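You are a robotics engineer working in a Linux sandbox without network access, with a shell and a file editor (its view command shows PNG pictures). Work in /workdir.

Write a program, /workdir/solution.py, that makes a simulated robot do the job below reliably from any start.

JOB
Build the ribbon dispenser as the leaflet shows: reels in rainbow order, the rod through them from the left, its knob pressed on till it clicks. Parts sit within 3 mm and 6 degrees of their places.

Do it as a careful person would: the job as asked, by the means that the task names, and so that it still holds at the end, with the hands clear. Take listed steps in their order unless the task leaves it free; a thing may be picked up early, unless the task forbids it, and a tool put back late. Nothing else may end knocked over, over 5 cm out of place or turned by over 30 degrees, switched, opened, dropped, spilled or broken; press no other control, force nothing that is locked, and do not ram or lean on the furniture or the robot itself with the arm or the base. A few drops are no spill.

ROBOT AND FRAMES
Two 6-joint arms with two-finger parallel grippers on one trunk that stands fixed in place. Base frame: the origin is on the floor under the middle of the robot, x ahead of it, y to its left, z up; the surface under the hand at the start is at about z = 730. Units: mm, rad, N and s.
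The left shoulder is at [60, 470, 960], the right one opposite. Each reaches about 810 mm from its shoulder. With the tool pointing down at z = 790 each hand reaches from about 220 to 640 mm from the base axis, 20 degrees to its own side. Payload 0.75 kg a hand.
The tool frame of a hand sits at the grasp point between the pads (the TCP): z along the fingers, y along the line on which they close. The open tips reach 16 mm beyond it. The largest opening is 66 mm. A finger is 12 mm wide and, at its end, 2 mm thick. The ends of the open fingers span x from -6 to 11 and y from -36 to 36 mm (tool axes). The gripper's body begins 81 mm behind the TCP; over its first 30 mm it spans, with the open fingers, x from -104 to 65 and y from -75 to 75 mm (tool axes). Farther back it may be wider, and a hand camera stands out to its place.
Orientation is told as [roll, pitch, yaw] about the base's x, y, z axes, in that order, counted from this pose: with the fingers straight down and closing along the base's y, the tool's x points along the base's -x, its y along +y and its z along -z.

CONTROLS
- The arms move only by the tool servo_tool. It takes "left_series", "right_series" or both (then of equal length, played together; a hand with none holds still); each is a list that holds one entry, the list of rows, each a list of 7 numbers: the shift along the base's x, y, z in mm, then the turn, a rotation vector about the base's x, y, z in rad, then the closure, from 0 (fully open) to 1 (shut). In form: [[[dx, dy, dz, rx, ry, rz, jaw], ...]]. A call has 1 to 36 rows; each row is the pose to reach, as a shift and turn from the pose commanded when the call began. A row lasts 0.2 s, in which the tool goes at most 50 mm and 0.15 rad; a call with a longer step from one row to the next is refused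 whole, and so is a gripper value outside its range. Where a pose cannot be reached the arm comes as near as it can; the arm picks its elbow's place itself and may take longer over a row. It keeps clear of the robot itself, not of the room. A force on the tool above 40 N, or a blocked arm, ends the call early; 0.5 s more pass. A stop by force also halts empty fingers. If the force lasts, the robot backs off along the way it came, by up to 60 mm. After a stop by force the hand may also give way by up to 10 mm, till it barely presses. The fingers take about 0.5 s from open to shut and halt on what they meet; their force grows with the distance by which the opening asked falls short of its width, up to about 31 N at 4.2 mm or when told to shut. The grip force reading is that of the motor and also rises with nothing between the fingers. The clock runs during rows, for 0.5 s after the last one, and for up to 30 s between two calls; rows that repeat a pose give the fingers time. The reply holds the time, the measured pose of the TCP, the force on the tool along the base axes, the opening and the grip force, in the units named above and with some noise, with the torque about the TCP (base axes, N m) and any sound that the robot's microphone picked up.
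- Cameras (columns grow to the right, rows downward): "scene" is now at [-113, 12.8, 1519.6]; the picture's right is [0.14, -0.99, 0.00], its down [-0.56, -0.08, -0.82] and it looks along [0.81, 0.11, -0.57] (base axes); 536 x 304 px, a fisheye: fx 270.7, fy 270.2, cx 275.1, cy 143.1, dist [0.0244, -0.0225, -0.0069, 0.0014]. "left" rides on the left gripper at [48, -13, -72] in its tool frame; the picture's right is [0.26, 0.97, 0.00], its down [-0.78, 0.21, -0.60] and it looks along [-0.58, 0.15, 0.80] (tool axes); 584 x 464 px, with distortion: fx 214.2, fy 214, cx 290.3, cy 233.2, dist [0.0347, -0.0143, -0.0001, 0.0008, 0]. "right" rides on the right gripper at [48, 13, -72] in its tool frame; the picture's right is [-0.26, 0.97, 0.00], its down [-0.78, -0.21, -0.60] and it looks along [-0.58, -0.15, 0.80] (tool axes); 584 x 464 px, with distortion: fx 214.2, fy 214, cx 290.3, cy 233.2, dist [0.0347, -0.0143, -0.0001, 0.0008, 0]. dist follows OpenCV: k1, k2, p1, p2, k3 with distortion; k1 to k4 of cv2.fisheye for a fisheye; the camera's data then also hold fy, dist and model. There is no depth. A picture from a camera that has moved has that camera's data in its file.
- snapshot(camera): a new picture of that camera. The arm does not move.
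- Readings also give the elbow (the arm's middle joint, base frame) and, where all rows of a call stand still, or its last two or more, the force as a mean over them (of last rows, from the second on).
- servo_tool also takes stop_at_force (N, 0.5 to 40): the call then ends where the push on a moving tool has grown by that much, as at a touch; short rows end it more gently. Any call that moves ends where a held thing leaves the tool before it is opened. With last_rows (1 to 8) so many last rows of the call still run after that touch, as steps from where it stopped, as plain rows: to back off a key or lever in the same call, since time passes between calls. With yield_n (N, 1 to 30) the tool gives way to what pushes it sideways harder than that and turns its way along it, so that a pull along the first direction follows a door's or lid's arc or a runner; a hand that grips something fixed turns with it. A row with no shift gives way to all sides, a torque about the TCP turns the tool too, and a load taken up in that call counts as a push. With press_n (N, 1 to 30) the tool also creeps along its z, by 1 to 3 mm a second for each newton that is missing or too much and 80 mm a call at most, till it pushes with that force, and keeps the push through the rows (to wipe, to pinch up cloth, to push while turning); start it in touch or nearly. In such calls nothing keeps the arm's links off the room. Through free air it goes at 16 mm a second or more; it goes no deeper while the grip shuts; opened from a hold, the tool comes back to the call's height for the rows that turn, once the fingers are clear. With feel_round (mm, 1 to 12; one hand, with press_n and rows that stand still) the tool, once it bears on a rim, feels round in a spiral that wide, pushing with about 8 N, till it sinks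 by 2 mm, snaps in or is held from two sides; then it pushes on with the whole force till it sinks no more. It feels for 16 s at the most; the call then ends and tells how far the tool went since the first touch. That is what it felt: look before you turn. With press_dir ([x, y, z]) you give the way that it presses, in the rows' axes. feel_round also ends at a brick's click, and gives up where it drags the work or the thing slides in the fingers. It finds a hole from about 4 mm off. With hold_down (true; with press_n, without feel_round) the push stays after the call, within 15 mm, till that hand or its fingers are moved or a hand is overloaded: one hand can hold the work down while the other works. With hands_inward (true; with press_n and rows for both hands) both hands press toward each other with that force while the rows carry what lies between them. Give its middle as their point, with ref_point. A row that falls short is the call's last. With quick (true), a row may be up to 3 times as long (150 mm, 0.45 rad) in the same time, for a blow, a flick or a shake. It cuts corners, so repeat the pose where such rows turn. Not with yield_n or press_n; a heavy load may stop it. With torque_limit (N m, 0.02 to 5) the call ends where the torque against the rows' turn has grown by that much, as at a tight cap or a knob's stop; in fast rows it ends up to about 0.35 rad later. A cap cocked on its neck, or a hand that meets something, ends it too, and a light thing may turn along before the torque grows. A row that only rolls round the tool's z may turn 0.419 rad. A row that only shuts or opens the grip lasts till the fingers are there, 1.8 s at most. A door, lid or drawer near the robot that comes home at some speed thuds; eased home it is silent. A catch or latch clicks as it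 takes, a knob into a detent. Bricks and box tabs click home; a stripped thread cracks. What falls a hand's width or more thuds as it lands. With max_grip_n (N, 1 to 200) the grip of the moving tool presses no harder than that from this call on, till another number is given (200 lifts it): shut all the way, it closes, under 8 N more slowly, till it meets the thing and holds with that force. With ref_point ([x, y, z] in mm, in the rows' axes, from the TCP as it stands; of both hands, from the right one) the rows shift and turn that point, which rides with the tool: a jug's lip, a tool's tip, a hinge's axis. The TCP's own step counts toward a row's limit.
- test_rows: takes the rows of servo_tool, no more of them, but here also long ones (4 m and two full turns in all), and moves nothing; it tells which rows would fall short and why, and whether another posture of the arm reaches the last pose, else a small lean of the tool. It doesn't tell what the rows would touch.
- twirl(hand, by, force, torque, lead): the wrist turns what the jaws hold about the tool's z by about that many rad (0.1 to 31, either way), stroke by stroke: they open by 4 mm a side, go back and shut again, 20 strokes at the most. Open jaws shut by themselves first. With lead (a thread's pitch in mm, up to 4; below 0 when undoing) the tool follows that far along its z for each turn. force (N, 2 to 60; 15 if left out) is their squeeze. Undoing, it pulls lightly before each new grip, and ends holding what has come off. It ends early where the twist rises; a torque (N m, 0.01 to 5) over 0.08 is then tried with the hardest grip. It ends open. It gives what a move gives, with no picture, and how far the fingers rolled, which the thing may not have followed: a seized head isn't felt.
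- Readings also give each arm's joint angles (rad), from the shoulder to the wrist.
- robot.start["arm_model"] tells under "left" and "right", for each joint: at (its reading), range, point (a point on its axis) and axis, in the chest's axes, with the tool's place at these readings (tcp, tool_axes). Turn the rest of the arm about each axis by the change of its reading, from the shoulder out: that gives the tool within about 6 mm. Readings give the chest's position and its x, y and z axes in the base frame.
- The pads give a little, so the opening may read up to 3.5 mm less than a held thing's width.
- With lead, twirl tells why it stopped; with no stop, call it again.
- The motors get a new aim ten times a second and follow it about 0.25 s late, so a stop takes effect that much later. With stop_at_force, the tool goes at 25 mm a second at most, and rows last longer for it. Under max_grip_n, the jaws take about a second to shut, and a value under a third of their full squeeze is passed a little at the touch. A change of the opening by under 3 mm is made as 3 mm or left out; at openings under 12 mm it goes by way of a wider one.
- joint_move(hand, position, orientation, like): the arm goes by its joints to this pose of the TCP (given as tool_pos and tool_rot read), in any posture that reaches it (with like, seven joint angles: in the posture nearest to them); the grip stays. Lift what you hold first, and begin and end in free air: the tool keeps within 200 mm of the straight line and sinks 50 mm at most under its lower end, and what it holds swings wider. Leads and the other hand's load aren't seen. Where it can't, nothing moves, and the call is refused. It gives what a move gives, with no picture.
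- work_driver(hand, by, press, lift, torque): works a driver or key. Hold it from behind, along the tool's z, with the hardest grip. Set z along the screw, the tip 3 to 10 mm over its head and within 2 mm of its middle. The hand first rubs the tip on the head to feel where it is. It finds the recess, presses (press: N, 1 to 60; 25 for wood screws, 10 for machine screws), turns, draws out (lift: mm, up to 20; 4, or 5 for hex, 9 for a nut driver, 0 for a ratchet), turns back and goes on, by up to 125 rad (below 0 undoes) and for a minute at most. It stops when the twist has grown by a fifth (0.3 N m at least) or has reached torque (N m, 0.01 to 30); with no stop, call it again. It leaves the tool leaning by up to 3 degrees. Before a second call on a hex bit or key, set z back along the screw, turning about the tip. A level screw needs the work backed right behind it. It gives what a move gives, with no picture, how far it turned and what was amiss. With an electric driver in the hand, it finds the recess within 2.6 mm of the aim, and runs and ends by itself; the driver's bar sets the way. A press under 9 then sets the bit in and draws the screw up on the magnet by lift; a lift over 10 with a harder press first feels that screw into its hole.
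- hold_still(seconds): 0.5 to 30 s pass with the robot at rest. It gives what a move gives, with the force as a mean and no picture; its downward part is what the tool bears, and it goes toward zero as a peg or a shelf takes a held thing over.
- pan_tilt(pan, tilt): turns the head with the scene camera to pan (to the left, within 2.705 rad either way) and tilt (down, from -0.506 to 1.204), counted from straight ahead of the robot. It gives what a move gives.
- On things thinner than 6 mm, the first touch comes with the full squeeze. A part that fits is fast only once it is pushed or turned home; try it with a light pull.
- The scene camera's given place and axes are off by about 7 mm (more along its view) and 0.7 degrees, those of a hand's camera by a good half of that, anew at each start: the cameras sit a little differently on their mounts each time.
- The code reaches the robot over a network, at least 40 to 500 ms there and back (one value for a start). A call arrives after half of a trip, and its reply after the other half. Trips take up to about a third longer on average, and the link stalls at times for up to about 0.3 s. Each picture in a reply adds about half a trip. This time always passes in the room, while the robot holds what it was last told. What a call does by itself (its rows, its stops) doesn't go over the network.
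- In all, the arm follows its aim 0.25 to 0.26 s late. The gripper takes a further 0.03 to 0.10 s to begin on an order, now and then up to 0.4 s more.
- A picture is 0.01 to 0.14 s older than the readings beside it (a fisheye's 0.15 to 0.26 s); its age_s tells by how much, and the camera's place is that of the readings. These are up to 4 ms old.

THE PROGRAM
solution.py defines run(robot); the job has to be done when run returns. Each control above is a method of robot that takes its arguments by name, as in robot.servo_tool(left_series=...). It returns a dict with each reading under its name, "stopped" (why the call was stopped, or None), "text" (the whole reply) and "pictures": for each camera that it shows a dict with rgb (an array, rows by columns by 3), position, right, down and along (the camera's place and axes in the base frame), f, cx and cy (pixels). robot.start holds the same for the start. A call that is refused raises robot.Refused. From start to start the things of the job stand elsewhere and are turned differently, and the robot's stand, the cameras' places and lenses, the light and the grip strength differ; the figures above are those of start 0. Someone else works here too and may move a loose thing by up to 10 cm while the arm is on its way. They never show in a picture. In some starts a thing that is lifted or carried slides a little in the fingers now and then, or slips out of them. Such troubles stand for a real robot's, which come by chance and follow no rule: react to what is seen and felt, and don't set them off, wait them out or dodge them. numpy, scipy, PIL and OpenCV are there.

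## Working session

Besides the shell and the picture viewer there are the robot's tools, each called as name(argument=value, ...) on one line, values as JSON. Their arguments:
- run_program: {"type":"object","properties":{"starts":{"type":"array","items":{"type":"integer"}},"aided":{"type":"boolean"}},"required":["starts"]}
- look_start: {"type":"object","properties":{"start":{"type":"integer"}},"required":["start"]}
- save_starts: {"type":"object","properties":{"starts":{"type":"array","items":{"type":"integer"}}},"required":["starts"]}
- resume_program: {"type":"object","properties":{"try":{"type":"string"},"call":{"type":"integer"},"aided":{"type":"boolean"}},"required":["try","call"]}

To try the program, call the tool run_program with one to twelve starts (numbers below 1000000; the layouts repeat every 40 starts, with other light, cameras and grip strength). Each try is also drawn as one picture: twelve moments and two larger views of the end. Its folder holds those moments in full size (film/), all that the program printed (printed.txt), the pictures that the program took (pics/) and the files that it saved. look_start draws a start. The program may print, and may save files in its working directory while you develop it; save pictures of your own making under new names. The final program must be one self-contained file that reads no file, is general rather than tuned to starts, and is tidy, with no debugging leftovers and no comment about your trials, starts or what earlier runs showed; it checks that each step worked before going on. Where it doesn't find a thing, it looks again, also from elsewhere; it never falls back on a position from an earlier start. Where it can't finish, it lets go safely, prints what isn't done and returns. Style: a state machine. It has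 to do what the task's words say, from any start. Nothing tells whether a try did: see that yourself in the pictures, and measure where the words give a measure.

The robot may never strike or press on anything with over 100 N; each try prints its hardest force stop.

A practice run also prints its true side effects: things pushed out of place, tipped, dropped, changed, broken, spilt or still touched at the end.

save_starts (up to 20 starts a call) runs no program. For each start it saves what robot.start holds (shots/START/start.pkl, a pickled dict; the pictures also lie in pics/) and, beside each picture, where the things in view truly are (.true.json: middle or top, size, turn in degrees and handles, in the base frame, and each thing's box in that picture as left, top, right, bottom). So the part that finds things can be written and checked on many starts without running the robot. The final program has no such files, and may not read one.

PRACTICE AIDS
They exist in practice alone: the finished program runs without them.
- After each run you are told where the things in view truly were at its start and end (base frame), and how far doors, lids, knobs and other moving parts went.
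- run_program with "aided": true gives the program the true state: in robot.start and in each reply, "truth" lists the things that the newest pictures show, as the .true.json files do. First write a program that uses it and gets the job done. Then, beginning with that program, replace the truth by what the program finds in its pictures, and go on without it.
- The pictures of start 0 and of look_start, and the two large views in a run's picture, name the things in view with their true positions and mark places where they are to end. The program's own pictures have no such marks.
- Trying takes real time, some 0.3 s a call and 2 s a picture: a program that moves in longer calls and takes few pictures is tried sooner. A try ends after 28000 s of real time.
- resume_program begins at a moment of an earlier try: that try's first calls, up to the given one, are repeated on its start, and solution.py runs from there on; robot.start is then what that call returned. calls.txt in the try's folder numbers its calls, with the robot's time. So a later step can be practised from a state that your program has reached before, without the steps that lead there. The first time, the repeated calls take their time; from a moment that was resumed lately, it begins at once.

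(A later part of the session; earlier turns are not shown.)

```bash
cd /workdir; ls; wc -l src/*; cat src/a_geometry.py src/e_arm.py
```

```text
dev
pics
runs
shots
solution.py
src
src_029
src_034
start0
v
    98 src/a_geometry.py
   183 src/b_model.py
   295 src/c_vision.py
   170 src/d_search.py
   328 src/e_arm.py
   211 src/f_parts.py
   271 src/g_bench.py
   526 src/h_job.py
  2082 total
"""Builds the ribbon dispenser with two arms.

All planning is done in the board frame: its origin lies on the mat under the middle of the
dispenser's base, x points away from the robot, y to the left along the rod, z up (mm, rad).
Each hand's camera is located by fitting a model of the kit to its picture; that corrects the
arm's readings and shows how a part sits in the fingers. A state machine runs the leaflet's steps.
"""
import contextlib
import copy
import itertools

import cv2
import numpy as np
from scipy.linalg import block_diag
from scipy.ndimage import gaussian_filter1d
from scipy.optimize import linear_sum_assignment
from scipy.spatial import ConvexHull
from scipy.spatial.transform import Rotation

X, Y, Z = np.eye(3)


# ---------------------------------------------------------------- geometry

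def unit(v):
    v = np.asarray(v, float)
    return v / (np.linalg.norm(v, axis=-1, keepdims=True) + 1e-12)


def turn(vector):
    """Rotation matrix of a rotation vector."""
    return cv2.Rodrigues(np.asarray(vector, float))[0]


def turn_vector(matrix):
    return Rotation.from_matrix(matrix).as_rotvec()


def nearest_rotation(matrix):
    u, _, vt = np.linalg.svd(matrix)
    return u @ vt


def pose(position=(0, 0, 0), rotation=None):
    result = np.eye(4)
    result[:3, 3] = position
    if rotation is not None:
        result[:3, :3] = rotation
    return result


def inverse(frame):
    return pose(-frame[:3, :3].T @ frame[:3, 3], frame[:3, :3].T)


def carry(frame, points):
    return np.asarray(points, float) @ frame[:3, :3].T + frame[:3, 3]


def shifted(frame, shift):
    return pose(frame[:3, 3] + shift, frame[:3, :3])


def nudged(frame, change):
    """The frame moved by a shift and a turn about its own origin, both in the outer axes."""
    return pose(frame[:3, 3] + change[:3], turn(change[3:]) @ frame[:3, :3])


def difference(goal, frame):
    """The change that nudges a frame onto the goal."""
    return np.r_[goal[:3, 3] - frame[:3, 3], turn_vector(goal[:3, :3] @ frame[:3, :3].T)]


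def between(first, last, share):
    return nudged(first, share * difference(last, first))


def turned_about(frame, point, vector):
    return pose(point, turn(vector)) @ pose(-np.asarray(point, float)) @ frame


def skew(v):
    return np.array([[0, -v[2], v[1]], [v[2], 0, -v[0]], [-v[1], v[0], 0]])


def both(rotation):
    """The 6 x 6 matrix that turns a shift and a turn together."""
    return np.kron(np.eye(2), rotation)


def spread(shift, angle, rotation=np.eye(3)):
    """Covariance of a pose from deviations in mm and degrees along the given axes."""
    sigma = np.r_[np.broadcast_to(shift, 3), np.radians(np.broadcast_to(angle, 3))]
    return both(rotation) @ np.diag(sigma ** 2) @ both(rotation).T


def degrees_between(a, b):
    return np.degrees(np.arccos(np.clip(np.dot(unit(a), unit(b)), -1, 1)))


# ---------------------------------------------------------------- the arms

UPPER_ARM, ELBOW_OFFSET = np.hypot(300, 59.55), np.arctan2(59.55, 300)
FOREARM, HAND_LENGTH, WRIST_REACH = 300.0, 199.8, 597.0
JOINT_RANGE = np.array([[-3.0, -1.7, 0.3, -2.95, 0.15, -2.95], [3.0, 1.2, 3.0, 2.95, 2.1, 2.95]])
FINGERS_DOWN = np.diag([-1.0, 1.0, -1.0])
FULL_OPENING = 66.0
JOINT_STIFFNESS = np.array([80.0, 220, 220, 120, 150, 100])


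class Interrupted(Exception):
    """A step went another way than planned."""


class Halted(Interrupted):
    """The controller ended a move early."""


def about_y(angle):
    c, s = np.cos(angle), np.sin(angle)
    return np.array([[c, 0, s], [0, 1, 0], [-s, 0, c]])


def about_z(angle):
    c, s = np.cos(angle), np.sin(angle)
    return np.array([[c, -s, 0], [s, c, 0], [0, 0, 1]])


def eased(count):
    """Shares of a way that starts and ends slowly."""
    return (1 - np.cos(np.pi * np.arange(1, count + 1) / count)) / 2


def kalman(state, covariance, rows, gaps, noise):
    gain = covariance @ rows.T @ np.linalg.inv(rows @ covariance @ rows.T + noise)
    return state + gain @ gaps, covariance - gain @ rows @ covariance


class Linkage:
    """The nominal kinematics of one arm, from its shoulder, with the elbow up."""

    def __init__(self, sense):
        self.sense = sense

    def forward(self, q):
        """The tool's pose, and the torque of gravity on each joint in N m."""
        swivel = about_z(self.sense * q[0])
        elbow = swivel @ about_y(q[1] + ELBOW_OFFSET) @ Z * UPPER_ARM
        forearm = swivel @ about_y(q[1] + q[2])
        wrist = elbow + forearm[:, 2] * FOREARM
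        rolled = forearm @ about_z(self.sense * q[3])
        axes = rolled @ about_y(q[4]) @ about_z(self.sense * q[5])
        hand, lever = 85 * axes[:, 2], skew(-Z).T * 9.81e-3
        loads = (0, swivel[:, 1] @ lever @ (1.1 * elbow + 1.9 * wrist + hand),
                 swivel[:, 1] @ lever @ (1.9 * (wrist - elbow) + hand),
                 self.sense * forearm[:, 2] @ lever @ hand, rolled[:, 1] @ lever @ hand, 0)
        return pose(wrist + axes[:, 2] * HAND_LENGTH, axes), np.array(loads)

    def backward(self, tool, reach=WRIST_REACH):
        """Joint angles for a tool pose, and by how much it lies beyond the reach."""
        wrist = tool[:3, 3] - tool[:3, 2] * HAND_LENGTH
        length = np.linalg.norm(wrist)
        span = np.clip(length, 120, reach)
        inner = np.arccos((UPPER_ARM ** 2 + span ** 2 - FOREARM ** 2) / (2 * UPPER_ARM * span))
        bend = np.arccos((span ** 2 - UPPER_ARM ** 2 - FOREARM ** 2) / (2 * UPPER_ARM * FOREARM))
        heading, lean = np.arctan2(wrist[1], wrist[0]), np.arccos(wrist[2] / length) - inner
        m = (about_z(heading) @ about_y(lean + bend)).T @ tool[:3, :3]
        q = np.array([self.sense * heading, lean - ELBOW_OFFSET, bend + ELBOW_OFFSET,
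                      self.sense * np.arctan2(m[1, 2], m[0, 2]), np.arccos(np.clip(m[2, 2], -1, 1)),
                      self.sense * np.arctan2(m[2, 1], -m[2, 0])])
        return q, abs(length - span)


class Friction:
    """Learns how far each joint rests from its command, by its load and the way it last moved."""

    def __init__(self):
        self.weights = 1e-3 * np.array([[0, 0, 2.5, 0], [0, -1.5, 3, 1.1], [0, -1.3, 2, 0.8]] + [[0, 0, 3.5, 0]] * 3)
        sigmas = [[1.5, 0, 1.5, 0], [4, 1.0, 3, 0.4], [4, 1.2, 2, 0.4]] + [[2, 6, 1.5, 1]] * 3
        self.doubts = [np.diag(1e-6 * np.square(sigma)) for sigma in sigmas]
        self.scatter = 1e-6 * np.square([2.0, 3.0, 4.5, 2.0, 4.0, 2.0])

    @staticmethod
    def features(loads, ways):
        return np.c_[np.ones(6), loads, ways, ways * np.abs(loads)]

    def lead(self, loads, ways):
        return (self.weights * self.features(loads, ways)).sum(1)

    def learn(self, loads, ways, leads):
        for j in np.flatnonzero(ways):
            row = self.features(loads, ways)[j]
            gap = np.clip(leads[j] - row @ self.weights[j], -0.015, 0.015)
            drifted = self.doubts[j] + np.diag([2e-7, 0, 5e-8, 0])
            self.weights[j], self.doubts[j] = kalman(self.weights[j], drifted, row[None], np.array([gap]), self.scatter[j])


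class Arm:
    """One arm with its hand and camera.

    Its errors (shoulder pose, joint offsets, sag, camera mount) are estimated from located pictures,
    so that tool poses can be read and asked for in the board frame."""

    def __init__(self, robot, name):
        self.robot, self.name = robot, name
        self.side = 1 if name == "left" else -1
        self.linkage, self.friction = Linkage(-self.side), Friction()
        start = robot.start
        chest = pose(start["chest position"], nearest_rotation(np.transpose(start["chest axes"])))
        self.shoulder = chest @ pose(start["arm_model"][name]["point"][1])
        self.mount = inverse(self.read_pose(start)) @ View(start["pictures"][name]).given
        self.opening = FULL_OPENING
        self.held, self.force, self.heard = None, np.zeros(3), ""
        self.read(start)
        self.command, self.in_step = self.angles, False
        self.place_board(pose())

    def place_board(self, board):
        """Starts the estimate afresh from a rough pose of the board in the robot's frame."""
        self.root = inverse(board) @ self.shoulder
        self.errors = np.zeros(24)
        self.doubt = np.diag(np.square(np.r_[20, 20, 12, 0.006, 0.006, 0.03, [0.012] * 3, [0.05] * 3,
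                                             0, 0.001, 0.0015, 0.008, 0.008, 0, [2.6] * 3, [0.005] * 3]))

    def read_pose(self, reply):
        axes = Rotation.from_euler("xyz", reply[self.name + "_tool_rot"]).as_matrix() @ FINGERS_DOWN
        return pose(reply[self.name + "_tool_pos"], axes)

    def read(self, reply):
        self.angles = np.delete(reply[self.name + "_joint angles"], 2)
        self.width = reply[self.name + "_gripper_width"]
        self.heard += str(reply.get("heard", ""))

    def tool(self, q=None, errors=None):
        """The true tool pose at the given joint readings."""
        q, errors = self.angles if q is None else q, self.errors if errors is None else errors
        true = q + errors[6:12] + errors[12:18] * self.linkage.forward(q)[1]
        return nudged(self.root, errors[:6]) @ self.linkage.forward(true)[0]

    def lens(self, errors=None):
        """The camera's pose on the tool."""
        return nudged(self.mount, (self.errors if errors is None else errors)[18:])

    def joints(self, tool, nearly=False):
        """Joint readings for a true tool pose: None where it is out of reach, unless nearly will do."""
        true, beyond = self.linkage.backward(inverse(nudged(self.root, self.errors[:6])) @ tool)
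        if beyond > 0 and not nearly:
            return None
        q = true - self.errors[6:12] - self.errors[12:18] * self.linkage.forward(true)[1]
        within = np.clip(q, *JOINT_RANGE)
        return within if nearly or (within == q).all() else None

    def expected_camera(self, q, errors):
        """The camera's pose, how it changes with the errors, and the noise that the readings give it."""
        camera = self.tool(q, errors) @ self.lens(errors)
        rows = np.array([difference(self.tool(q, errors + step) @ self.lens(errors + step), camera) / 1e-4
                         for step in 1e-4 * np.eye(len(errors))]).T
        return camera, rows, rows[:, 6:12] @ rows[:, 6:12].T * 0.0007 ** 2 + spread(0.15, 0.04)

    def snapshot(self):
        """A new picture, with the camera pose expected for it and the covariance of that."""
        reply = self.robot.snapshot(camera=self.name)
        self.heard += str(reply.get("heard", ""))
        view = View(reply["pictures"][self.name])
        read = inverse(self.shoulder) @ view.given @ inverse(self.mount)
        view.angles = self.linkage.backward(read, UPPER_ARM + FOREARM - 0.1)[0]
        if np.abs(view.angles - self.angles).max() > 0.03:
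            view.angles = self.angles
        self.doubt[6:12, 6:12] += np.eye(6) * 0.0003 ** 2
        camera, rows, noise = self.expected_camera(view.angles, self.errors)
        return view, camera, rows @ self.doubt @ rows.T + noise

    def calibrate(self, view):
        """Improves the estimate of the arm's errors with a located view."""
        errors = self.errors
        for _ in range(3):
            camera, rows, noise = self.expected_camera(view.angles, errors)
            gaps = difference(view.pose, camera) + rows @ (errors - self.errors)
            errors, doubt = kalman(self.errors, self.doubt, rows, gaps, noise + 6 * view.covariance)
        self.errors, self.doubt = errors, doubt

    def line(self, goals, pace, start=None):
        """Joint path along straight lines through tool poses, at the given mm a row."""
        path, frame = [], self.tool() if start is None else start
        for goal in goals:
            change = difference(goal, frame)
            length = max(np.linalg.norm(change[:3]), 300 * np.linalg.norm(change[3:]))
            shares = eased(int(np.ceil(1.4 * length / pace + 1e-6)))
            path += [self.joints(nudged(frame, share * change), nearly=True) for share in shares]
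            frame = goal
        return path

    def swing(self, first, last):
        """Joint path straight through joint space."""
        length = np.abs((last - first) * [14, 14, 10, 7, 7, 7]).sum()
        return [first + share * (last - first) for share in eased(int(length) + 2)]

    def commands(self, path):
        """Joint commands that make the readings follow a path in spite of friction and gravity."""
        anchor, ways, result = self.angles, np.zeros(6), []
        for q in path:
            moves = np.abs(q - anchor) > 0.0015
            ways = np.where(moves, np.sign(q - anchor), ways)
            anchor = np.where(moves | (ways * (q - anchor) > 0), q, anchor)
            result.append(anchor + self.friction.lead(self.linkage.forward(anchor)[1], ways))
        self.ways, self.force = ways, np.zeros(3)
        return result

    def commanded_pose(self, command):
        return self.shoulder @ self.linkage.forward(command)[0]

    def rows(self, commands):
        origin = self.commanded_pose(self.command)
        closure = 1 - self.opening / FULL_OPENING
        return [[*difference(self.commanded_pose(q), origin).tolist(), float(closure)] for q in commands]

    def lose_step(self):
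        """The controller changed the command itself; it is guessed until the next absolute move."""
        self.command = self.angles + self.friction.lead(self.linkage.forward(self.angles)[1], np.zeros(6))
        self.in_step, self.force = False, np.zeros(3)

    def get_in_step(self):
        """In free air: an absolute move on the spot, after which the command is known again."""
        if not self.in_step:
            self.lose_step()
            goal = self.commanded_pose(self.command)
            angles = Rotation.from_matrix(goal[:3, :3] @ FINGERS_DOWN).as_euler("xyz")
            self.read(self.robot.joint_move(hand=self.name, position=goal[:3, 3].tolist(), orientation=angles.tolist(),
                                            like=np.insert(self.angles, 2, 0).tolist()))
            self.in_step = True

    def follow(self, path, free=True):
        """Moves along a joint path. In free air the outcome also teaches the friction model."""
        before = path[max(len(path) - 5, 0)] if len(path) > 5 else self.angles
        drive({self: self.commands(path)})
        if free and self.in_step:
            moved = self.ways * (self.angles - before) > 0.003
            self.friction.learn(self.linkage.forward(self.angles)[1], self.ways * moved, self.command - self.angles)

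    def move(self, *goals, pace=12.0, free=True):
        self.follow(self.line(goals, pace), free)

    def torques(self, point, force):
        """The joint torques in N m that make the hand push with a force at a point."""
        local = carry(inverse(self.tool()), point)
        speeds = [(carry(self.tool(self.angles + step), local) - point) / 1e-4 for step in 1e-4 * np.eye(6)]
        return 1e-3 * np.array(speeds) @ force

    def pressing(self, point, stages):
        """Joint commands for work in touch at a point. Each stage is a tool pose, a force and a number of rows."""
        frame, last, force, result = self.tool(), self.angles, self.force, []
        for goal, push, count in stages:
            torques = np.linspace(self.torques(point, force), self.torques(point, push), count + 1)[1:]
            for share, torque in zip(np.arange(1, count + 1) / count, torques):
                q = self.joints(between(frame, goal, share), nearly=True)
                ways = np.clip((q - last) / 0.0006 + np.clip(torque / 0.3, -1, 1), -1, 1)
                result.append(q + self.friction.lead(self.linkage.forward(q)[1], ways) + torque / JOINT_STIFFNESS)
                last = q
            frame, force = goal, push
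        self.force = force
        return result

    def press(self, point, *stages):
        drive({self: self.pressing(point, stages)})

    def grips(self):
        """Whether the opening is still that of the part in the fingers."""
        return -5 < self.width - self.held.grasp.width < 3.5

    def load(self):
        """The held part's pose by the readings."""
        return self.tool() @ self.held.grip

    def holding(self, frame):
        """The tool pose that puts the held part at a pose."""
        return frame @ inverse(self.held.grip)

    def set_opening(self, opening):
        self.opening = opening
        drive({self: [self.command]})


class Aim:
    """Leads a held part along a way into a narrow place, trimming out the sideways error that persists."""

    def __init__(self, arm, way, *tips):
        self.arm, self.way, self.tips = arm, way, tips
        self.trim = np.zeros(6)

    def go(self, *frames):
        """Moves the part through poses; gives how far it falls short of the last, and how far a tip is beside it."""
        arm, across = self.arm, np.eye(3) - np.outer(self.way, self.way)
        arm.move(*(arm.holding(nudged(frame, self.trim)) for frame in frames), pace=5, free=False)
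        error = difference(frames[-1], arm.load())
        short = error[:3] @ self.way
        if short < 3:
            limit = np.repeat([2.5, 0.02], 3)
            self.trim = np.clip(self.trim + 0.6 * both(across) @ error, -limit, limit)
        return short, np.linalg.norm((carry(frames[-1], self.tips) - carry(arm.load(), self.tips)) @ across, axis=1).max()


def drive(commands):
    """Plays each arm's joint commands together, in rows and calls of the size that the controller takes."""
    arms = list(commands)
    steps = [np.array([arm.command for arm in arms])]
    for goal in map(np.array, zip(*commands.values())):
        last = steps[-1]
        changes = [difference(arm.commanded_pose(b), arm.commanded_pose(a)) for arm, a, b in zip(arms, last, goal)]
        size = max(max(np.linalg.norm(c[:3]) / 42, np.linalg.norm(c[3:]) / 0.125) for c in changes)
        steps += list(np.linspace(last, goal, int(size) + 2)[1:])
    steps.append(steps[-1])
    for first in range(1, len(steps), 36):
        part = np.array(steps[first:first + 36])
        series = {arm.name + "_series": [arm.rows(part[:, i])] for i, arm in enumerate(arms)}
        reply = arms[0].robot.servo_tool(**series)
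        halted = reply["stopped"] or "out of reach" in reply["text"]
        for i, arm in enumerate(arms):
            arm.read(reply)
            arm.command = part[-1, i]
            if halted:
                arm.lose_step()
        if halted:
            raise Halted(reply["stopped"] or "a pose was out of reach")
        for arm in arms:
            if arm.held is not None and not arm.grips():
                raise Interrupted(f"the {arm.held.name} has slipped out")
```

```bash
cd /workdir; cat src/f_parts.py
```

```text
# ---------------------------------------------------------------- parts and how to hold them

TIP, PAD_MIDDLE = 16.0, 2.6
HALF_TURNS = [pose(rotation=turn(np.pi * axis)) for axis in (X, Y, Z)]
SPINS = [pose(rotation=turn(angle * Y)) for angle in np.radians(np.arange(0, 360, 7.5))]
ON_FACE, ON_SIDE = turn(np.pi / 2 * X), turn(np.pi / 2 * Y)


class Grasp:
    """A tool pose on a part: the fingertips reach a given depth beyond a point, leaning about the closing line."""

    def __init__(self, point, closing, lean, depth, width, cost):
        along = turn(np.radians(lean) * closing) @ -Z
        self.pose = pose(point, np.c_[np.cross(closing, along), closing, along]) @ pose((-PAD_MIDDLE, 0, depth - TIP))
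        self.width, self.cost = width, cost
        self.opening = min(width + 16, 62 if width < 52 else FULL_OPENING) if width else 0


class Kind:
    """What is known of a kind of part: its grasps, the turns that leave it alike, the ways it can lie
    (first the one in which it is set down), and the share of its edges that must match for it to count as seen."""

    def __init__(self, grasps, symmetries, rests, least_share=FAIR_SHARE):
        self.grasps, self.symmetries, self.rests, self.least_share = grasps, symmetries, rests, least_share
        self.round = len(symmetries) >= len(SPINS)


LEANS, ALL_LEANS = range(-60, 61, 10), range(-90, 91, 10)
FACE_GRASPS = [Grasp((0, 0, 46), Y, lean, 14, 10, 0) for lean in LEANS]
CHEEK_KIND = Kind(
    FACE_GRASPS + [Grasp((0, 0, 48), X, lean, depth, 54, 3 - depth / 10) for lean in ALL_LEANS for depth in (1, 3, 10)],
    [pose(), HALF_TURNS[2]],
    [pose(), pose((0, 0, 5), ON_FACE), pose((0, 0, 27), ON_SIDE)])
REEL_KIND = Kind(
    [Grasp((0, 0, 0), X, lean, depth, 50, 1 - depth / 10) for lean in ALL_LEANS for depth in (4, 7, 10)],
    SPINS + [spin @ HALF_TURNS[2] for spin in SPINS],
    [pose((0, 0, 9), ON_FACE), pose((0, 0, 25))], 0.35)
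ROD_KIND = Kind(
    [Grasp((0, 9, 0), sign * X, sign * lean, depth, 22, 1 - depth / 8)
     for sign in SIGNS for lean in range(-60, 1, 10) for depth in (3, 5, 8)],
    SPINS, [pose((0, 0, 10.9), turn(0.035 * X))], POOR_SHARE)
KNOB_KIND = Kind(
    [Grasp((0, -9, 0), sign * X, sign * lean, depth, 22, 1 - depth / 8)
     for sign in SIGNS for lean in range(-60, 91, 10) for depth in (3, 5, 8)],
    SPINS, [pose((0, 0, 11)), pose((0, 0, 0), ON_FACE.T), pose((0, 0, 19), ON_FACE)], 0.35)
END_GRASPS = [grasp for grasp in KNOB_KIND.grasps if min(grasp.pose[1, 0], grasp.pose[1, 2]) > 0.45]
RAIL_KIND = Kind(
    [Grasp((0, offset, 0), X, lean, depth, 22, abs(offset - 36) / 30 + (lean / 50) ** 2 - depth / 5)
     for offset in (-36, -12, 12, 33, 48) for lean in range(-50, 51, 10) for depth in (-1, 1, 3.4)],
    [pose()] + HALF_TURNS, [pose((0, 0, 5)), pose((0, 0, 11), ON_SIDE)])
BACKING_POSES = [Grasp(HEAD_LENGTH * Y + 5.2 * turn(np.radians(lean) * X) @ Y, -X, -lean, 0, 0, 0) for lean in (-40, -50)]


class Part:
    """A loose part: where it is believed to be, in the board frame, or in the tool's while it is held."""

    def __init__(self, name, kind, shape, colour, frame, stands=()):
        self.name, self.kind, self.shape, self.colour = name, kind, shape, colour
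        self.pose, self.stands = frame, stands
        self.grasp = self.grip = self.grip_doubt = None
        self.skin = np.vstack([shape.corners[::3], shape.edges[::6, :3]])

    def middle(self):
        return carry(self.pose, (self.shape.lows.min(0) + self.shape.highs.max(0)) / 2)

    def doubt(self, frame, shift, angle):
        """Covariance of its pose from deviations along the outer axes; a round part's spin is left alone."""
        covariance = spread(shift, angle)
        if self.kind.round:
            keep = np.eye(6)
            keep[3:, 3:] -= 0.999 * np.outer(frame[:3, 1], frame[:3, 1])
            covariance = keep @ covariance @ keep.T
        return covariance


def misfit(part, frame, place):
    """How far a part's pose is from a place, in mm and degrees, whichever way round it is."""
    if part.kind.round:
        angle = degrees_between(frame[:3, 1], place[:3, 1])
        angle = min(angle, 180 - angle) if part.kind is REEL_KIND else angle
    else:
        angle = min(np.degrees(np.linalg.norm(difference(frame @ other, place)[3:])) for other in part.kind.symmetries)
    return np.linalg.norm(frame[:3, 3] - place[:3, 3]), angle


def tube(sections, spacing):
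    """Points on the skin of a tube through rectangular (z, x0, x1, y0, y1) sections."""
    points = []
    for first, last in zip(sections, sections[1:]):
        for z, x0, x1, y0, y1 in np.linspace(first, last, int(abs(first[0] - last[0]) / spacing) + 2):
            xs, ys = (np.linspace(a, b, int((b - a) / spacing) + 2) for a, b in ((x0, x1), (y0, y1)))
            points += [(x, y, z) for x in xs for y in (y0, y1)] + [(x, y, z) for x in (x0, x1) for y in ys[1:-1]]
    return np.array(points)


FINGER_SKIN = np.vstack([tube([(TIP, -3, 8.4, 0, 2.5), (4, -6.5, 11.3, 0, 6), (-20, -15, 17.3, 2, 13)], 4),
                         tube([(-26, -18, 19, 3, 15), (-52, -26, 23, 6, 26), (-80, -24, 22, 6, 26)], 10)])
BODY_SKIN = np.vstack([tube([(-81, -12, 12, -12, 12), (-81, -40, 25, -28, 28), (-81, -60, 38, -44, 44),
                             (-81, -82, 52, -60, 60), (-81, -104, 65, -75, 75), (-115, -104, 65, -75, 75)], 17),
                       tube([(-135, -70, 60, -55, 55), (-250, -50, 50, -50, 50)], 25),
                       tube([(-66, 38, 62, -24, 24), (-80, 38, 66, -24, 24)], 12)])
SURROUNDINGS = Shape([block((-900, 900), (-1200, 1200), (-50, -6), "mat", traced=False),
                      block((-300, 300), (-900, MAT[2] - 50), (-6, 40), "mat", traced=False),
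                      block((-300, 300), (MAT[3] + 80, 900), (-6, 40), "mat", traced=False),
                      block((MAT[1] + 75, 500), (-900, 900), (-6, 270), "mat", traced=False)])


def finger_skin(opening):
    half = FINGER_SKIN + Y * opening / 2
    return np.vstack([half, half * [1, -1, 1]])


def finger_bodies(tool, opening):
    return [(FINGERS[side], tool @ pose(side * Y * opening / 2)) for side in SIGNS]


def clearance(points, bodies, limit):
    """How far the nearest of the points stays outside the bodies, up to a limit."""
    for shape, frame in bodies:
        local = carry(inverse(frame), points)
        near = ((shape.lows < local.max(0) + limit) & (shape.highs > local.min(0) - limit)).all(1)
        for i in np.flatnonzero(near):
            close = local[((local > shape.lows[i] - limit) & (local < shape.highs[i] + limit)).all(1)]
            if len(close):
                planes = shape.pieces[i].planes
                limit = min(limit, (close @ planes[:, :3].T + planes[:, 3]).max(1).min())
                if limit < 0:
                    return limit
    return limit


def posture_cost(arm, tool):
    """Low for a posture that is upright and far from the arm's limits."""
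    q = arm.joints(tool) if tool[2, 2] < -0.3 else None
    if q is None:
        return np.inf
    return (1.5 * (1 + tool[2, 2]) + 2.5 * max(0, 1.4 - q[2]) ** 2 + 40 * max(0, q[1] - 1.05) ** 2
            + 8 * max(0, 0.55 - q[4]) ** 2 + 0.04 * (q[3] ** 2 + q[5] ** 2))


def crowding_cost(tool, grasp, obstacles):
    """Low where the hand has room at a grasp, open and shut, and on its way out."""
    back = tool @ pose(-18 * Z)
    fingers = np.vstack([carry(tool, finger_skin(grasp.width)), carry(tool, finger_skin(grasp.opening)),
                         carry(back, finger_skin(grasp.opening))])
    finger_room = clearance(fingers, obstacles, 3.0)
    body_room = clearance(carry(tool, BODY_SKIN), obstacles, 18.0) if finger_room > 0.5 else 0
    return np.inf if body_room < 5 else 1.5 * (1 - finger_room / 3) ** 2 + 2 * (1 - body_room / 18) ** 2


class Station:
    """A place where a part is taken or left, with what stands round it.

    The part may have to come in along a long straight lead, and may be let go a little high."""

    def __init__(self, part, frame, obstacles, preference=None, heights=(0,), lead=(0,)):
        self.frames = [frame @ symmetry for symmetry in part.kind.symmetries]
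        self.obstacles, self.preference, self.heights, self.lead = obstacles, preference, heights, lead

    def options(self, arm, grip):
        """The reachable poses of the part for a tool pose on it, cheapest first."""
        found = []
        for frame in self.frames:
            cost = max(posture_cost(arm, shifted(frame @ grip, shift)) for shift in self.lead)
            if cost < np.inf:
                cost += self.preference(frame @ grip) if self.preference else 0
                found += [(cost + 0.15 * height, shifted(frame, height * Z)) for height in self.heights]
        return sorted(found, key=lambda option: option[0])

    def best(self, options, grip, grasp, bound=np.inf):
        result = (np.inf, None)
        for cost, frame in options:
            if cost >= min(result[0], bound):
                break
            cost += crowding_cost(frame @ grip, grasp, self.obstacles)
            result = min(result, (cost, frame), key=lambda option: option[0])
        return result


class Plan:
    def __init__(self, cost=np.inf, arm=None, grasp=None, start=None, end=None):
        self.cost, self.arm, self.grasp, self.start, self.end = cost, arm, grasp, start, end
        self.grip = grasp and inverse(grasp.pose)

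    def upset_by(self, grip):
        """Whether the part sits so differently in the fingers that the hand may have no room at the end."""
        change = difference(inverse(grip), inverse(self.grip))
        return np.linalg.norm(change[:3]) > 3.5 or np.linalg.norm(change[3:]) > 0.1


def plan_carry(source, target, arms, grasps, bound=np.inf):
    """The best arm and grasp to take a part from one station to another."""
    candidates = []
    for arm, grasp in itertools.product(arms, grasps):
        takes = source.options(arm, grasp.pose)
        leaves = target.options(arm, grasp.pose) if takes else []
        if leaves:
            candidates.append((grasp.cost + takes[0][0] + leaves[0][0], arm, grasp, takes, leaves))
    plan = Plan(bound)
    for least, arm, grasp, takes, leaves in sorted(candidates, key=lambda candidate: candidate[0]):
        if least >= plan.cost:
            break
        take, start = source.best(takes, grasp.pose, grasp, plan.cost - grasp.cost - leaves[0][0])
        if start is None:
            continue
        leave, end = target.best(leaves, grasp.pose, grasp, plan.cost - grasp.cost - take)
        if grasp.cost + take + leave < plan.cost:
            plan = Plan(grasp.cost + take + leave, arm, grasp, start, end)
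    return plan
```

```bash
cd /workdir; cat src/g_bench.py
```

```text
# ---------------------------------------------------------------- the workbench as it is believed to be

class Bench:
    """The kit and the arms: keeps the belief of where things are, and moves the hands among them."""

    def __init__(self, robot):
        self.robot = robot
        self.left, self.right = self.arms = [Arm(robot, "left"), Arm(robot, "right")]
        self.base, self.base_doubt = pose(), spread((0.5, 0.5, 0.1), (0.05, 0.05, 0.3))
        self.cheeks = [Part("cheek", CHEEK_KIND, CHEEK, "maple", pose((x, y, 0))) for x, y in CHEEK_STANDS]
        stands = [pose((x, y, 27.3)) for x, y in REEL_STANDS]
        self.reels = [Part("reel", REEL_KIND, REELS[colour], colour, stand, stands) for colour, stand in zip(RAINBOW, stands)]
        self.rod = Part("rod", ROD_KIND, ROD, "maple", pose(ROD_STAND), [pose(ROD_STAND)])
        self.knob = Part("knob", KNOB_KIND, KNOB, "white", pose(KNOB_STAND), [pose(KNOB_STAND)])
        self.rail = Part("tie rail", RAIL_KIND, RAIL, "walnut", None)
        self.parts = self.cheeks + self.reels + [self.rod, self.knob, self.rail]
        self.working = set(self.arms)

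    def resting(self, *without):
        """Everything that is not in a hand, the board and the base first."""
        loose = [(p.shape, p.pose) for p in self.parts if p.pose is not None and p.grip is None and p not in without]
        return [(BOARD, pose()), (BASE, self.base)] + loose

    def on_axis(self, part, frame):
        """Whether a pose has the rod at or in the left bore, or the knob at or on the rod's tip."""
        end = carry(self.base, (0, ROD_END if part is self.rod else -ROD_END, ROD_HEIGHT))
        x, y, z = carry(inverse(frame), end)
        return part in (self.rod, self.knob) and np.hypot(x, z) < 8 and -SHAFT_LENGTH - 12 < y < 20

    def obstacles(self, *without):
        return self.resting(*without) + [(SURROUNDINGS, pose())]

    # ------------------------------------------------------------ looking

    def in_view(self, view, *without):
        """What a hand's camera has before it."""
        holders = [arm for arm in self.arms if arm.held not in (None, *without)]
        loads = [(arm.held.shape, view.tool @ arm.held.grip if arm is view.arm else arm.load()) for arm in holders]
        return self.resting(*without) + view.fingers + loads

    def look(self, arm, free=True):
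        """A picture from a hand, located by what it shows or else by the readings.

        One that is located calibrates the arm, if it is taken out of touch with things or shows that the board slid."""
        view, camera, doubt = arm.snapshot()
        doubt = doubt if free else doubt + spread(0.7, 0.3)
        others = [body for other in self.working - {arm} for body in finger_bodies(other.tool(), other.width)]

        def hold_at(frame):
            view.arm, view.pose, view.tool = arm, frame, frame @ inverse(arm.lens())
            view.fingers = finger_bodies(view.tool, arm.width) + others

        hold_at(camera)
        view.located = locate(view, self.in_view(view), camera, doubt)
        if view.located:
            change = difference(view.pose, camera)
            slid = change @ np.linalg.solve(doubt + 6 * view.covariance + spread(0.7, 0.3), change) > 20
            for each in self.arms if slid else []:
                each.doubt[:6, :6] += BOARD_SLIDE
            if free or slid:
                arm.calibrate(view)
        hold_at(view.pose if view.located else camera)
        balance(view, self.in_view(view))
        return view

    def sight(self, view, part, carrier=np.eye(4)):
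        return view, self.in_view(view, part), carrier

    def refine_base(self, views):
        sights = [(view, [body for body in self.in_view(view) if body[0] is not BASE], pose()) for view in views]
        doubt = self.base_doubt + spread((0.15, 0.15, 0.02), (0.01, 0.01, 0.08))
        frame, doubt, _, share = fit_body(BASE, sights, self.base, doubt, (3, 2))
        if share > FAIR_SHARE:
            self.base, self.base_doubt = frame, 4 * doubt

    def coloured(self, part, frame, views):
        """The largest share of a part's visible faces that have its colours, were it at the given pose."""
        faces = [face_colours(view, part.shape, frame, self.sight(view, part)[1]) for view in views]
        return max(resembles(view, seen, colours).sum() / (len(seen) + 5) for view, (seen, colours) in zip(views, faces))

    def refit(self, part, views, shift=(2, 2, 0.5), angle=(1.5, 1.5, 3)):
        """Fits a resting part near its believed pose; tells whether it is there."""
        doubt = part.doubt(part.pose, shift, angle)
        sights = [self.sight(view, part) for view in views]
        frame, _, _, share = fit_body(part.shape, sights, part.pose, doubt, (9, 5, 3, 2))
        there = share > part.kind.least_share and self.coloured(part, frame, views) > GOOD_COLOUR / 2
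        if there:
            part.pose = frame
        return there

    def spot(self, part, views, likely=(), least=FAIR_SHARE):
        """Searches for a part near likely poses and all over the views; tells whether it was found."""
        sights, guesses, best = [self.sight(view, part) for view in views], [], 0
        lying = [found for view, bodies, _ in sights
                 for found in sightings(view, bodies, part.shape, part.colour, part.kind.rests)]
        for _, frame in sorted(lying, key=lambda found: -found[0]):
            if len(guesses) < 36 and all(np.greater(misfit(part, frame, other), (8, 14)).any() for other in guesses):
                guesses.append(frame)
        doubts = [((5, 5, 1), (2, 2, 8))] * len(guesses) + [(4, 5)] * len(likely)
        for frame, doubt in zip([*guesses, *likely], doubts):
            frame, _, score, share = fit_body(part.shape, sights, frame, part.doubt(frame, *doubt), (12, 8, 5, 3, 2))
            if score * share > best and share > least and self.coloured(part, frame, views) > GOOD_COLOUR:
                part.pose, best = frame, score * share
        return best > 0

    def unmoved(self, part, view):
        """Fits a resting part near its believed pose, unless it is better matched elsewhere; tells whether it is there."""
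        believed, middle = part.pose, part.middle()
        if self.spot(part, [view], [believed]) and np.linalg.norm(part.middle() - middle) > 8:
            return False
        part.pose = believed
        return self.refit(part, [view])

    def search(self, part, near, likely=()):
        """Looks for a part from one place after another, and measures it from close by; tells whether it was found."""
        spots = sorted(((x, y, 0) for x in (-110, 60) for y in range(-330, 400, 140)),
                       key=lambda spot: np.linalg.norm(near - spot))
        wishes = [(near * [1, 1, 0], 215, heading, 0.45) for heading in (0, 1.2, -1.2)]
        wishes += [(spot, 215, heading, 0.5) for heading in (0, 1.4, -1.4) for spot in spots]
        part.pose = None
        for view in self.views(wishes):
            if self.spot(part, [view], likely, POOR_SHARE):
                close = self.views([(part.middle(), 160, heading, 0.6) for heading in (0, 1.3, -1.3)])
                if self.spot(part, [view, *close], [part.pose, *likely]):
                    return True
                part.pose = None
        return False

    def sort_reels(self, views):
        """Names the reels by the colours seen on them and puts them in rainbow order."""
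        hues = []
        for reel in self.reels:
            seen = np.vstack([tint(face_colours(view, reel.shape, reel.pose, self.sight(view, reel)[1])[0]) - view.neutral
                              for view in views])
            hues.append(unit(seen[np.linalg.norm(seen, axis=1) > 0.25].sum(0)))
        wanted = unit(tint(np.array([COLOURS[colour] for colour in RAINBOW], float)))
        self.reels = [self.reels[i] for i in linear_sum_assignment(-wanted @ np.transpose(hues))[1]]
        for reel, colour in zip(self.reels, RAINBOW):
            reel.name, reel.colour, reel.shape = colour + " reel", colour, REELS[colour]

    def note_grip(self, part, grasp, view):
        """Measures how a part sits in the fingers that have just shut on it, and so have centred it."""
        aside = carry(inverse(view.tool) @ part.pose, grasp.pose[:3, 3])[1]
        frame = shifted(part.pose, -aside * view.tool[:3, 1])
        doubt = part.doubt(frame, (1.5, 1.5, 0.5), (2, 2, 2))
        fit = fit_body(part.shape, [self.sight(view, part)], frame, doubt, (10, 6, 3, 2))
        if fit[3] > part.kind.least_share:
            frame, doubt = fit[:2]
        axes = both(view.tool[:3, :3])
        part.grasp, part.grip, view.arm.held = grasp, inverse(view.tool) @ frame, part
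        part.grip_doubt = 2 * axes.T @ doubt @ axes + part.doubt(part.grip, 0.3, 0.4)

    def watch_grip(self, view):
        """Updates how the held part sits in the fingers, where it may have sunk or swung; tells whether it is seen."""
        part = view.arm.held
        sights = [self.sight(view, part, view.tool)]
        steady = part.grip_doubt + part.doubt(part.grip, 0.15, 0.2)
        slid = part.grip_doubt + part.doubt(part.grip, (4, 0.5, 4), (1.5, 7, 1.5))
        grip, doubt, score, share = fit_body(part.shape, sights, part.grip, steady, (3, 2))
        score, down = 1.12 * score, unit(view.tool[2, :3] * [-1, 0, -1])
        for swings in ((0,), (10, -10, 22, -22), (40, -40, 65, -65)):
            for swing, fall in itertools.product(np.radians(swings), (0, 7, 14, 21)):
                start = shifted(turned_about(part.grip, (PAD_MIDDLE, 0, TIP - 8), swing * Y), fall * down)
                fit = fit_body(part.shape, sights, start, slid, (18, 12, 7, 4, 2))
                if fit[2] > score and fit[3] > share:
                    grip, doubt, score, share = fit
            if share > SURE_SHARE:
                break
        if share > part.kind.least_share:
            part.grip, part.grip_doubt = grip, 2 * doubt
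        return share > part.kind.least_share

    def seen_load(self, arm, free=True):
        """The held part's pose by a new picture."""
        view = self.look(arm, free)
        self.watch_grip(view)
        return view.tool @ arm.held.grip

    # ------------------------------------------------------------ moving

    def room(self, arm, q):
        """The free space round a hand and its load at a posture, up to 20 mm."""
        points = [finger_skin(max(arm.width, arm.opening) if arm.held is None else arm.width)[::2], BODY_SKIN]
        if arm.held is not None:
            points.append(carry(arm.held.grip, arm.held.skin))
        return clearance(carry(arm.tool(q), np.vstack(points)), self.obstacles(), 20.0)

    def travel(self, arm, goal):
        """Takes a hand from free air to a pose in free air, over whatever lies between."""
        for other in self.working - {arm}:
            if other.held is None:
                self.park(other)
        self.working.add(arm)
        arm.get_in_step()
        here, end = arm.tool(), arm.joints(goal, nearly=True)
        for height in (0, 90, 120, 150, 180, 220):
            tops = [shifted(frame, max(height - frame[2, 3], 0) * Z) for frame in (here, goal)]
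            rise = arm.line(tops[:1], 30) if height > here[2, 3] else []
            fall = arm.line([goal], 30, tops[1]) if height > goal[2, 3] else []
            swing = arm.swing(rise[-1] if rise else arm.angles, arm.joints(tops[1], nearly=True))
            needed = min(18, self.room(arm, arm.angles) + 0.1 * height, self.room(arm, end) + 0.1 * height) - 0.5
            if all(self.room(arm, q) > needed for q in swing):
                break
        arm.follow(rise + swing + fall)

    def park(self, arm):
        """Puts an empty hand away at its own side."""
        self.working.discard(arm)
        arm.get_in_step()
        here = arm.tool()
        rise = arm.line([shifted(here, max(170 - here[2, 3], 1) * Z)], 30)
        home = arm.linkage.backward(pose((270, -arm.side * 60, 30), FINGERS_DOWN))[0]
        arm.follow(rise + arm.swing(rise[-1], home))

    def unload(self):
        """Takes the push off what the hands touch, both together."""
        drive({arm: arm.pressing(arm.tool()[:3, 3], [(arm.tool(), np.zeros(3), 4)]) for arm in self.working})

    def viewpoint(self, arm, target, distance, heading, tilt):
        """The tool pose whose camera looks at a point, tilted from the vertical toward a heading."""
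        axes = turn(heading * Z) @ turn((0.63 - tilt) * Y) @ FINGERS_DOWN
        sight = axes @ arm.mount[:3, 2]
        return pose(np.asarray(target) - distance * sight - axes @ arm.mount[:3, 3], axes)

    def views(self, wishes):
        """Pictures of points, each from as near the wished distance and direction as an empty hand can get."""
        for target, distance, heading, tilt in wishes:
            options = []
            for arm, farther, more in itertools.product(self.arms, (0, 35, 70), (0, 0.2, 0.45)):
                arm.opening = FULL_OPENING
                tool = self.viewpoint(arm, target, distance + farther, heading, tilt + more)
                cost = posture_cost(arm, tool) + 0.006 * farther + 0.8 * more + 0.5 * (arm not in self.working)
                options.append((cost, arm, tool))
            for cost, arm, tool in sorted(options, key=lambda option: option[0]):
                if cost < np.inf and self.room(arm, arm.joints(tool)) > 15:
                    self.travel(arm, tool)
                    yield self.look(arm)
                    break

    def roomy(self, part, frames):
        """Those of the poses in which a part is clear of everything else, the roomier ones first."""
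        others = [(FIXTURES, pose())] + self.resting(part)[1:]
        rooms = np.array([clearance(carry(frame, part.skin), others, 20) for frame in frames])
        return [frames[i] for i in np.argsort(-rooms, kind="stable") if rooms[i] > 8]

    def free_places(self, part):
        """Poses in which a part can be set down the usual way: its free stands, and spots all over the mat."""
        spots = itertools.product(sorted(range(-195, 200, 15), key=abs), (-105, -90, -120, -150, -135, -165, -75, 100))
        places, others = [], self.resting(part)[1:]
        for frame in self.roomy(part, [pose((x, y, 0)) @ part.kind.rests[0] for y, x in spots]):
            if all(np.linalg.norm(frame - place) > 40 for place in places):
                places.append(frame)
        return [stand for stand in part.stands if clearance(carry(stand, part.skin), others, 5) == 5] + places

    def turned_places(self, part, frame):
        """Poses in which a part can be laid on the mat with the same side up as in a given pose."""
        places = []
        for y, yaw in itertools.product((0, 70, -70, 140, -140), np.radians([0, 45, -45, 90, -90, 135, -135, 180])):
            laid = pose(rotation=turn(yaw * Z) @ frame[:3, :3])
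            corners = carry(laid, part.shape.corners)
            places.append(shifted(laid, np.r_[(-120, y) - corners[:, :2].mean(0), -corners[:, 2].min()]))
        return self.roomy(part, places)

    def reach(self, arm, goal, tolerance=1.0, pace=10.0, tries=3):
        """Moves in a straight line to a tool pose in free air, and corrects what is left."""
        for _ in range(tries):
            arm.move(goal, pace=pace)
            if np.linalg.norm(difference(goal, arm.tool())[:3]) < tolerance:
                break
```

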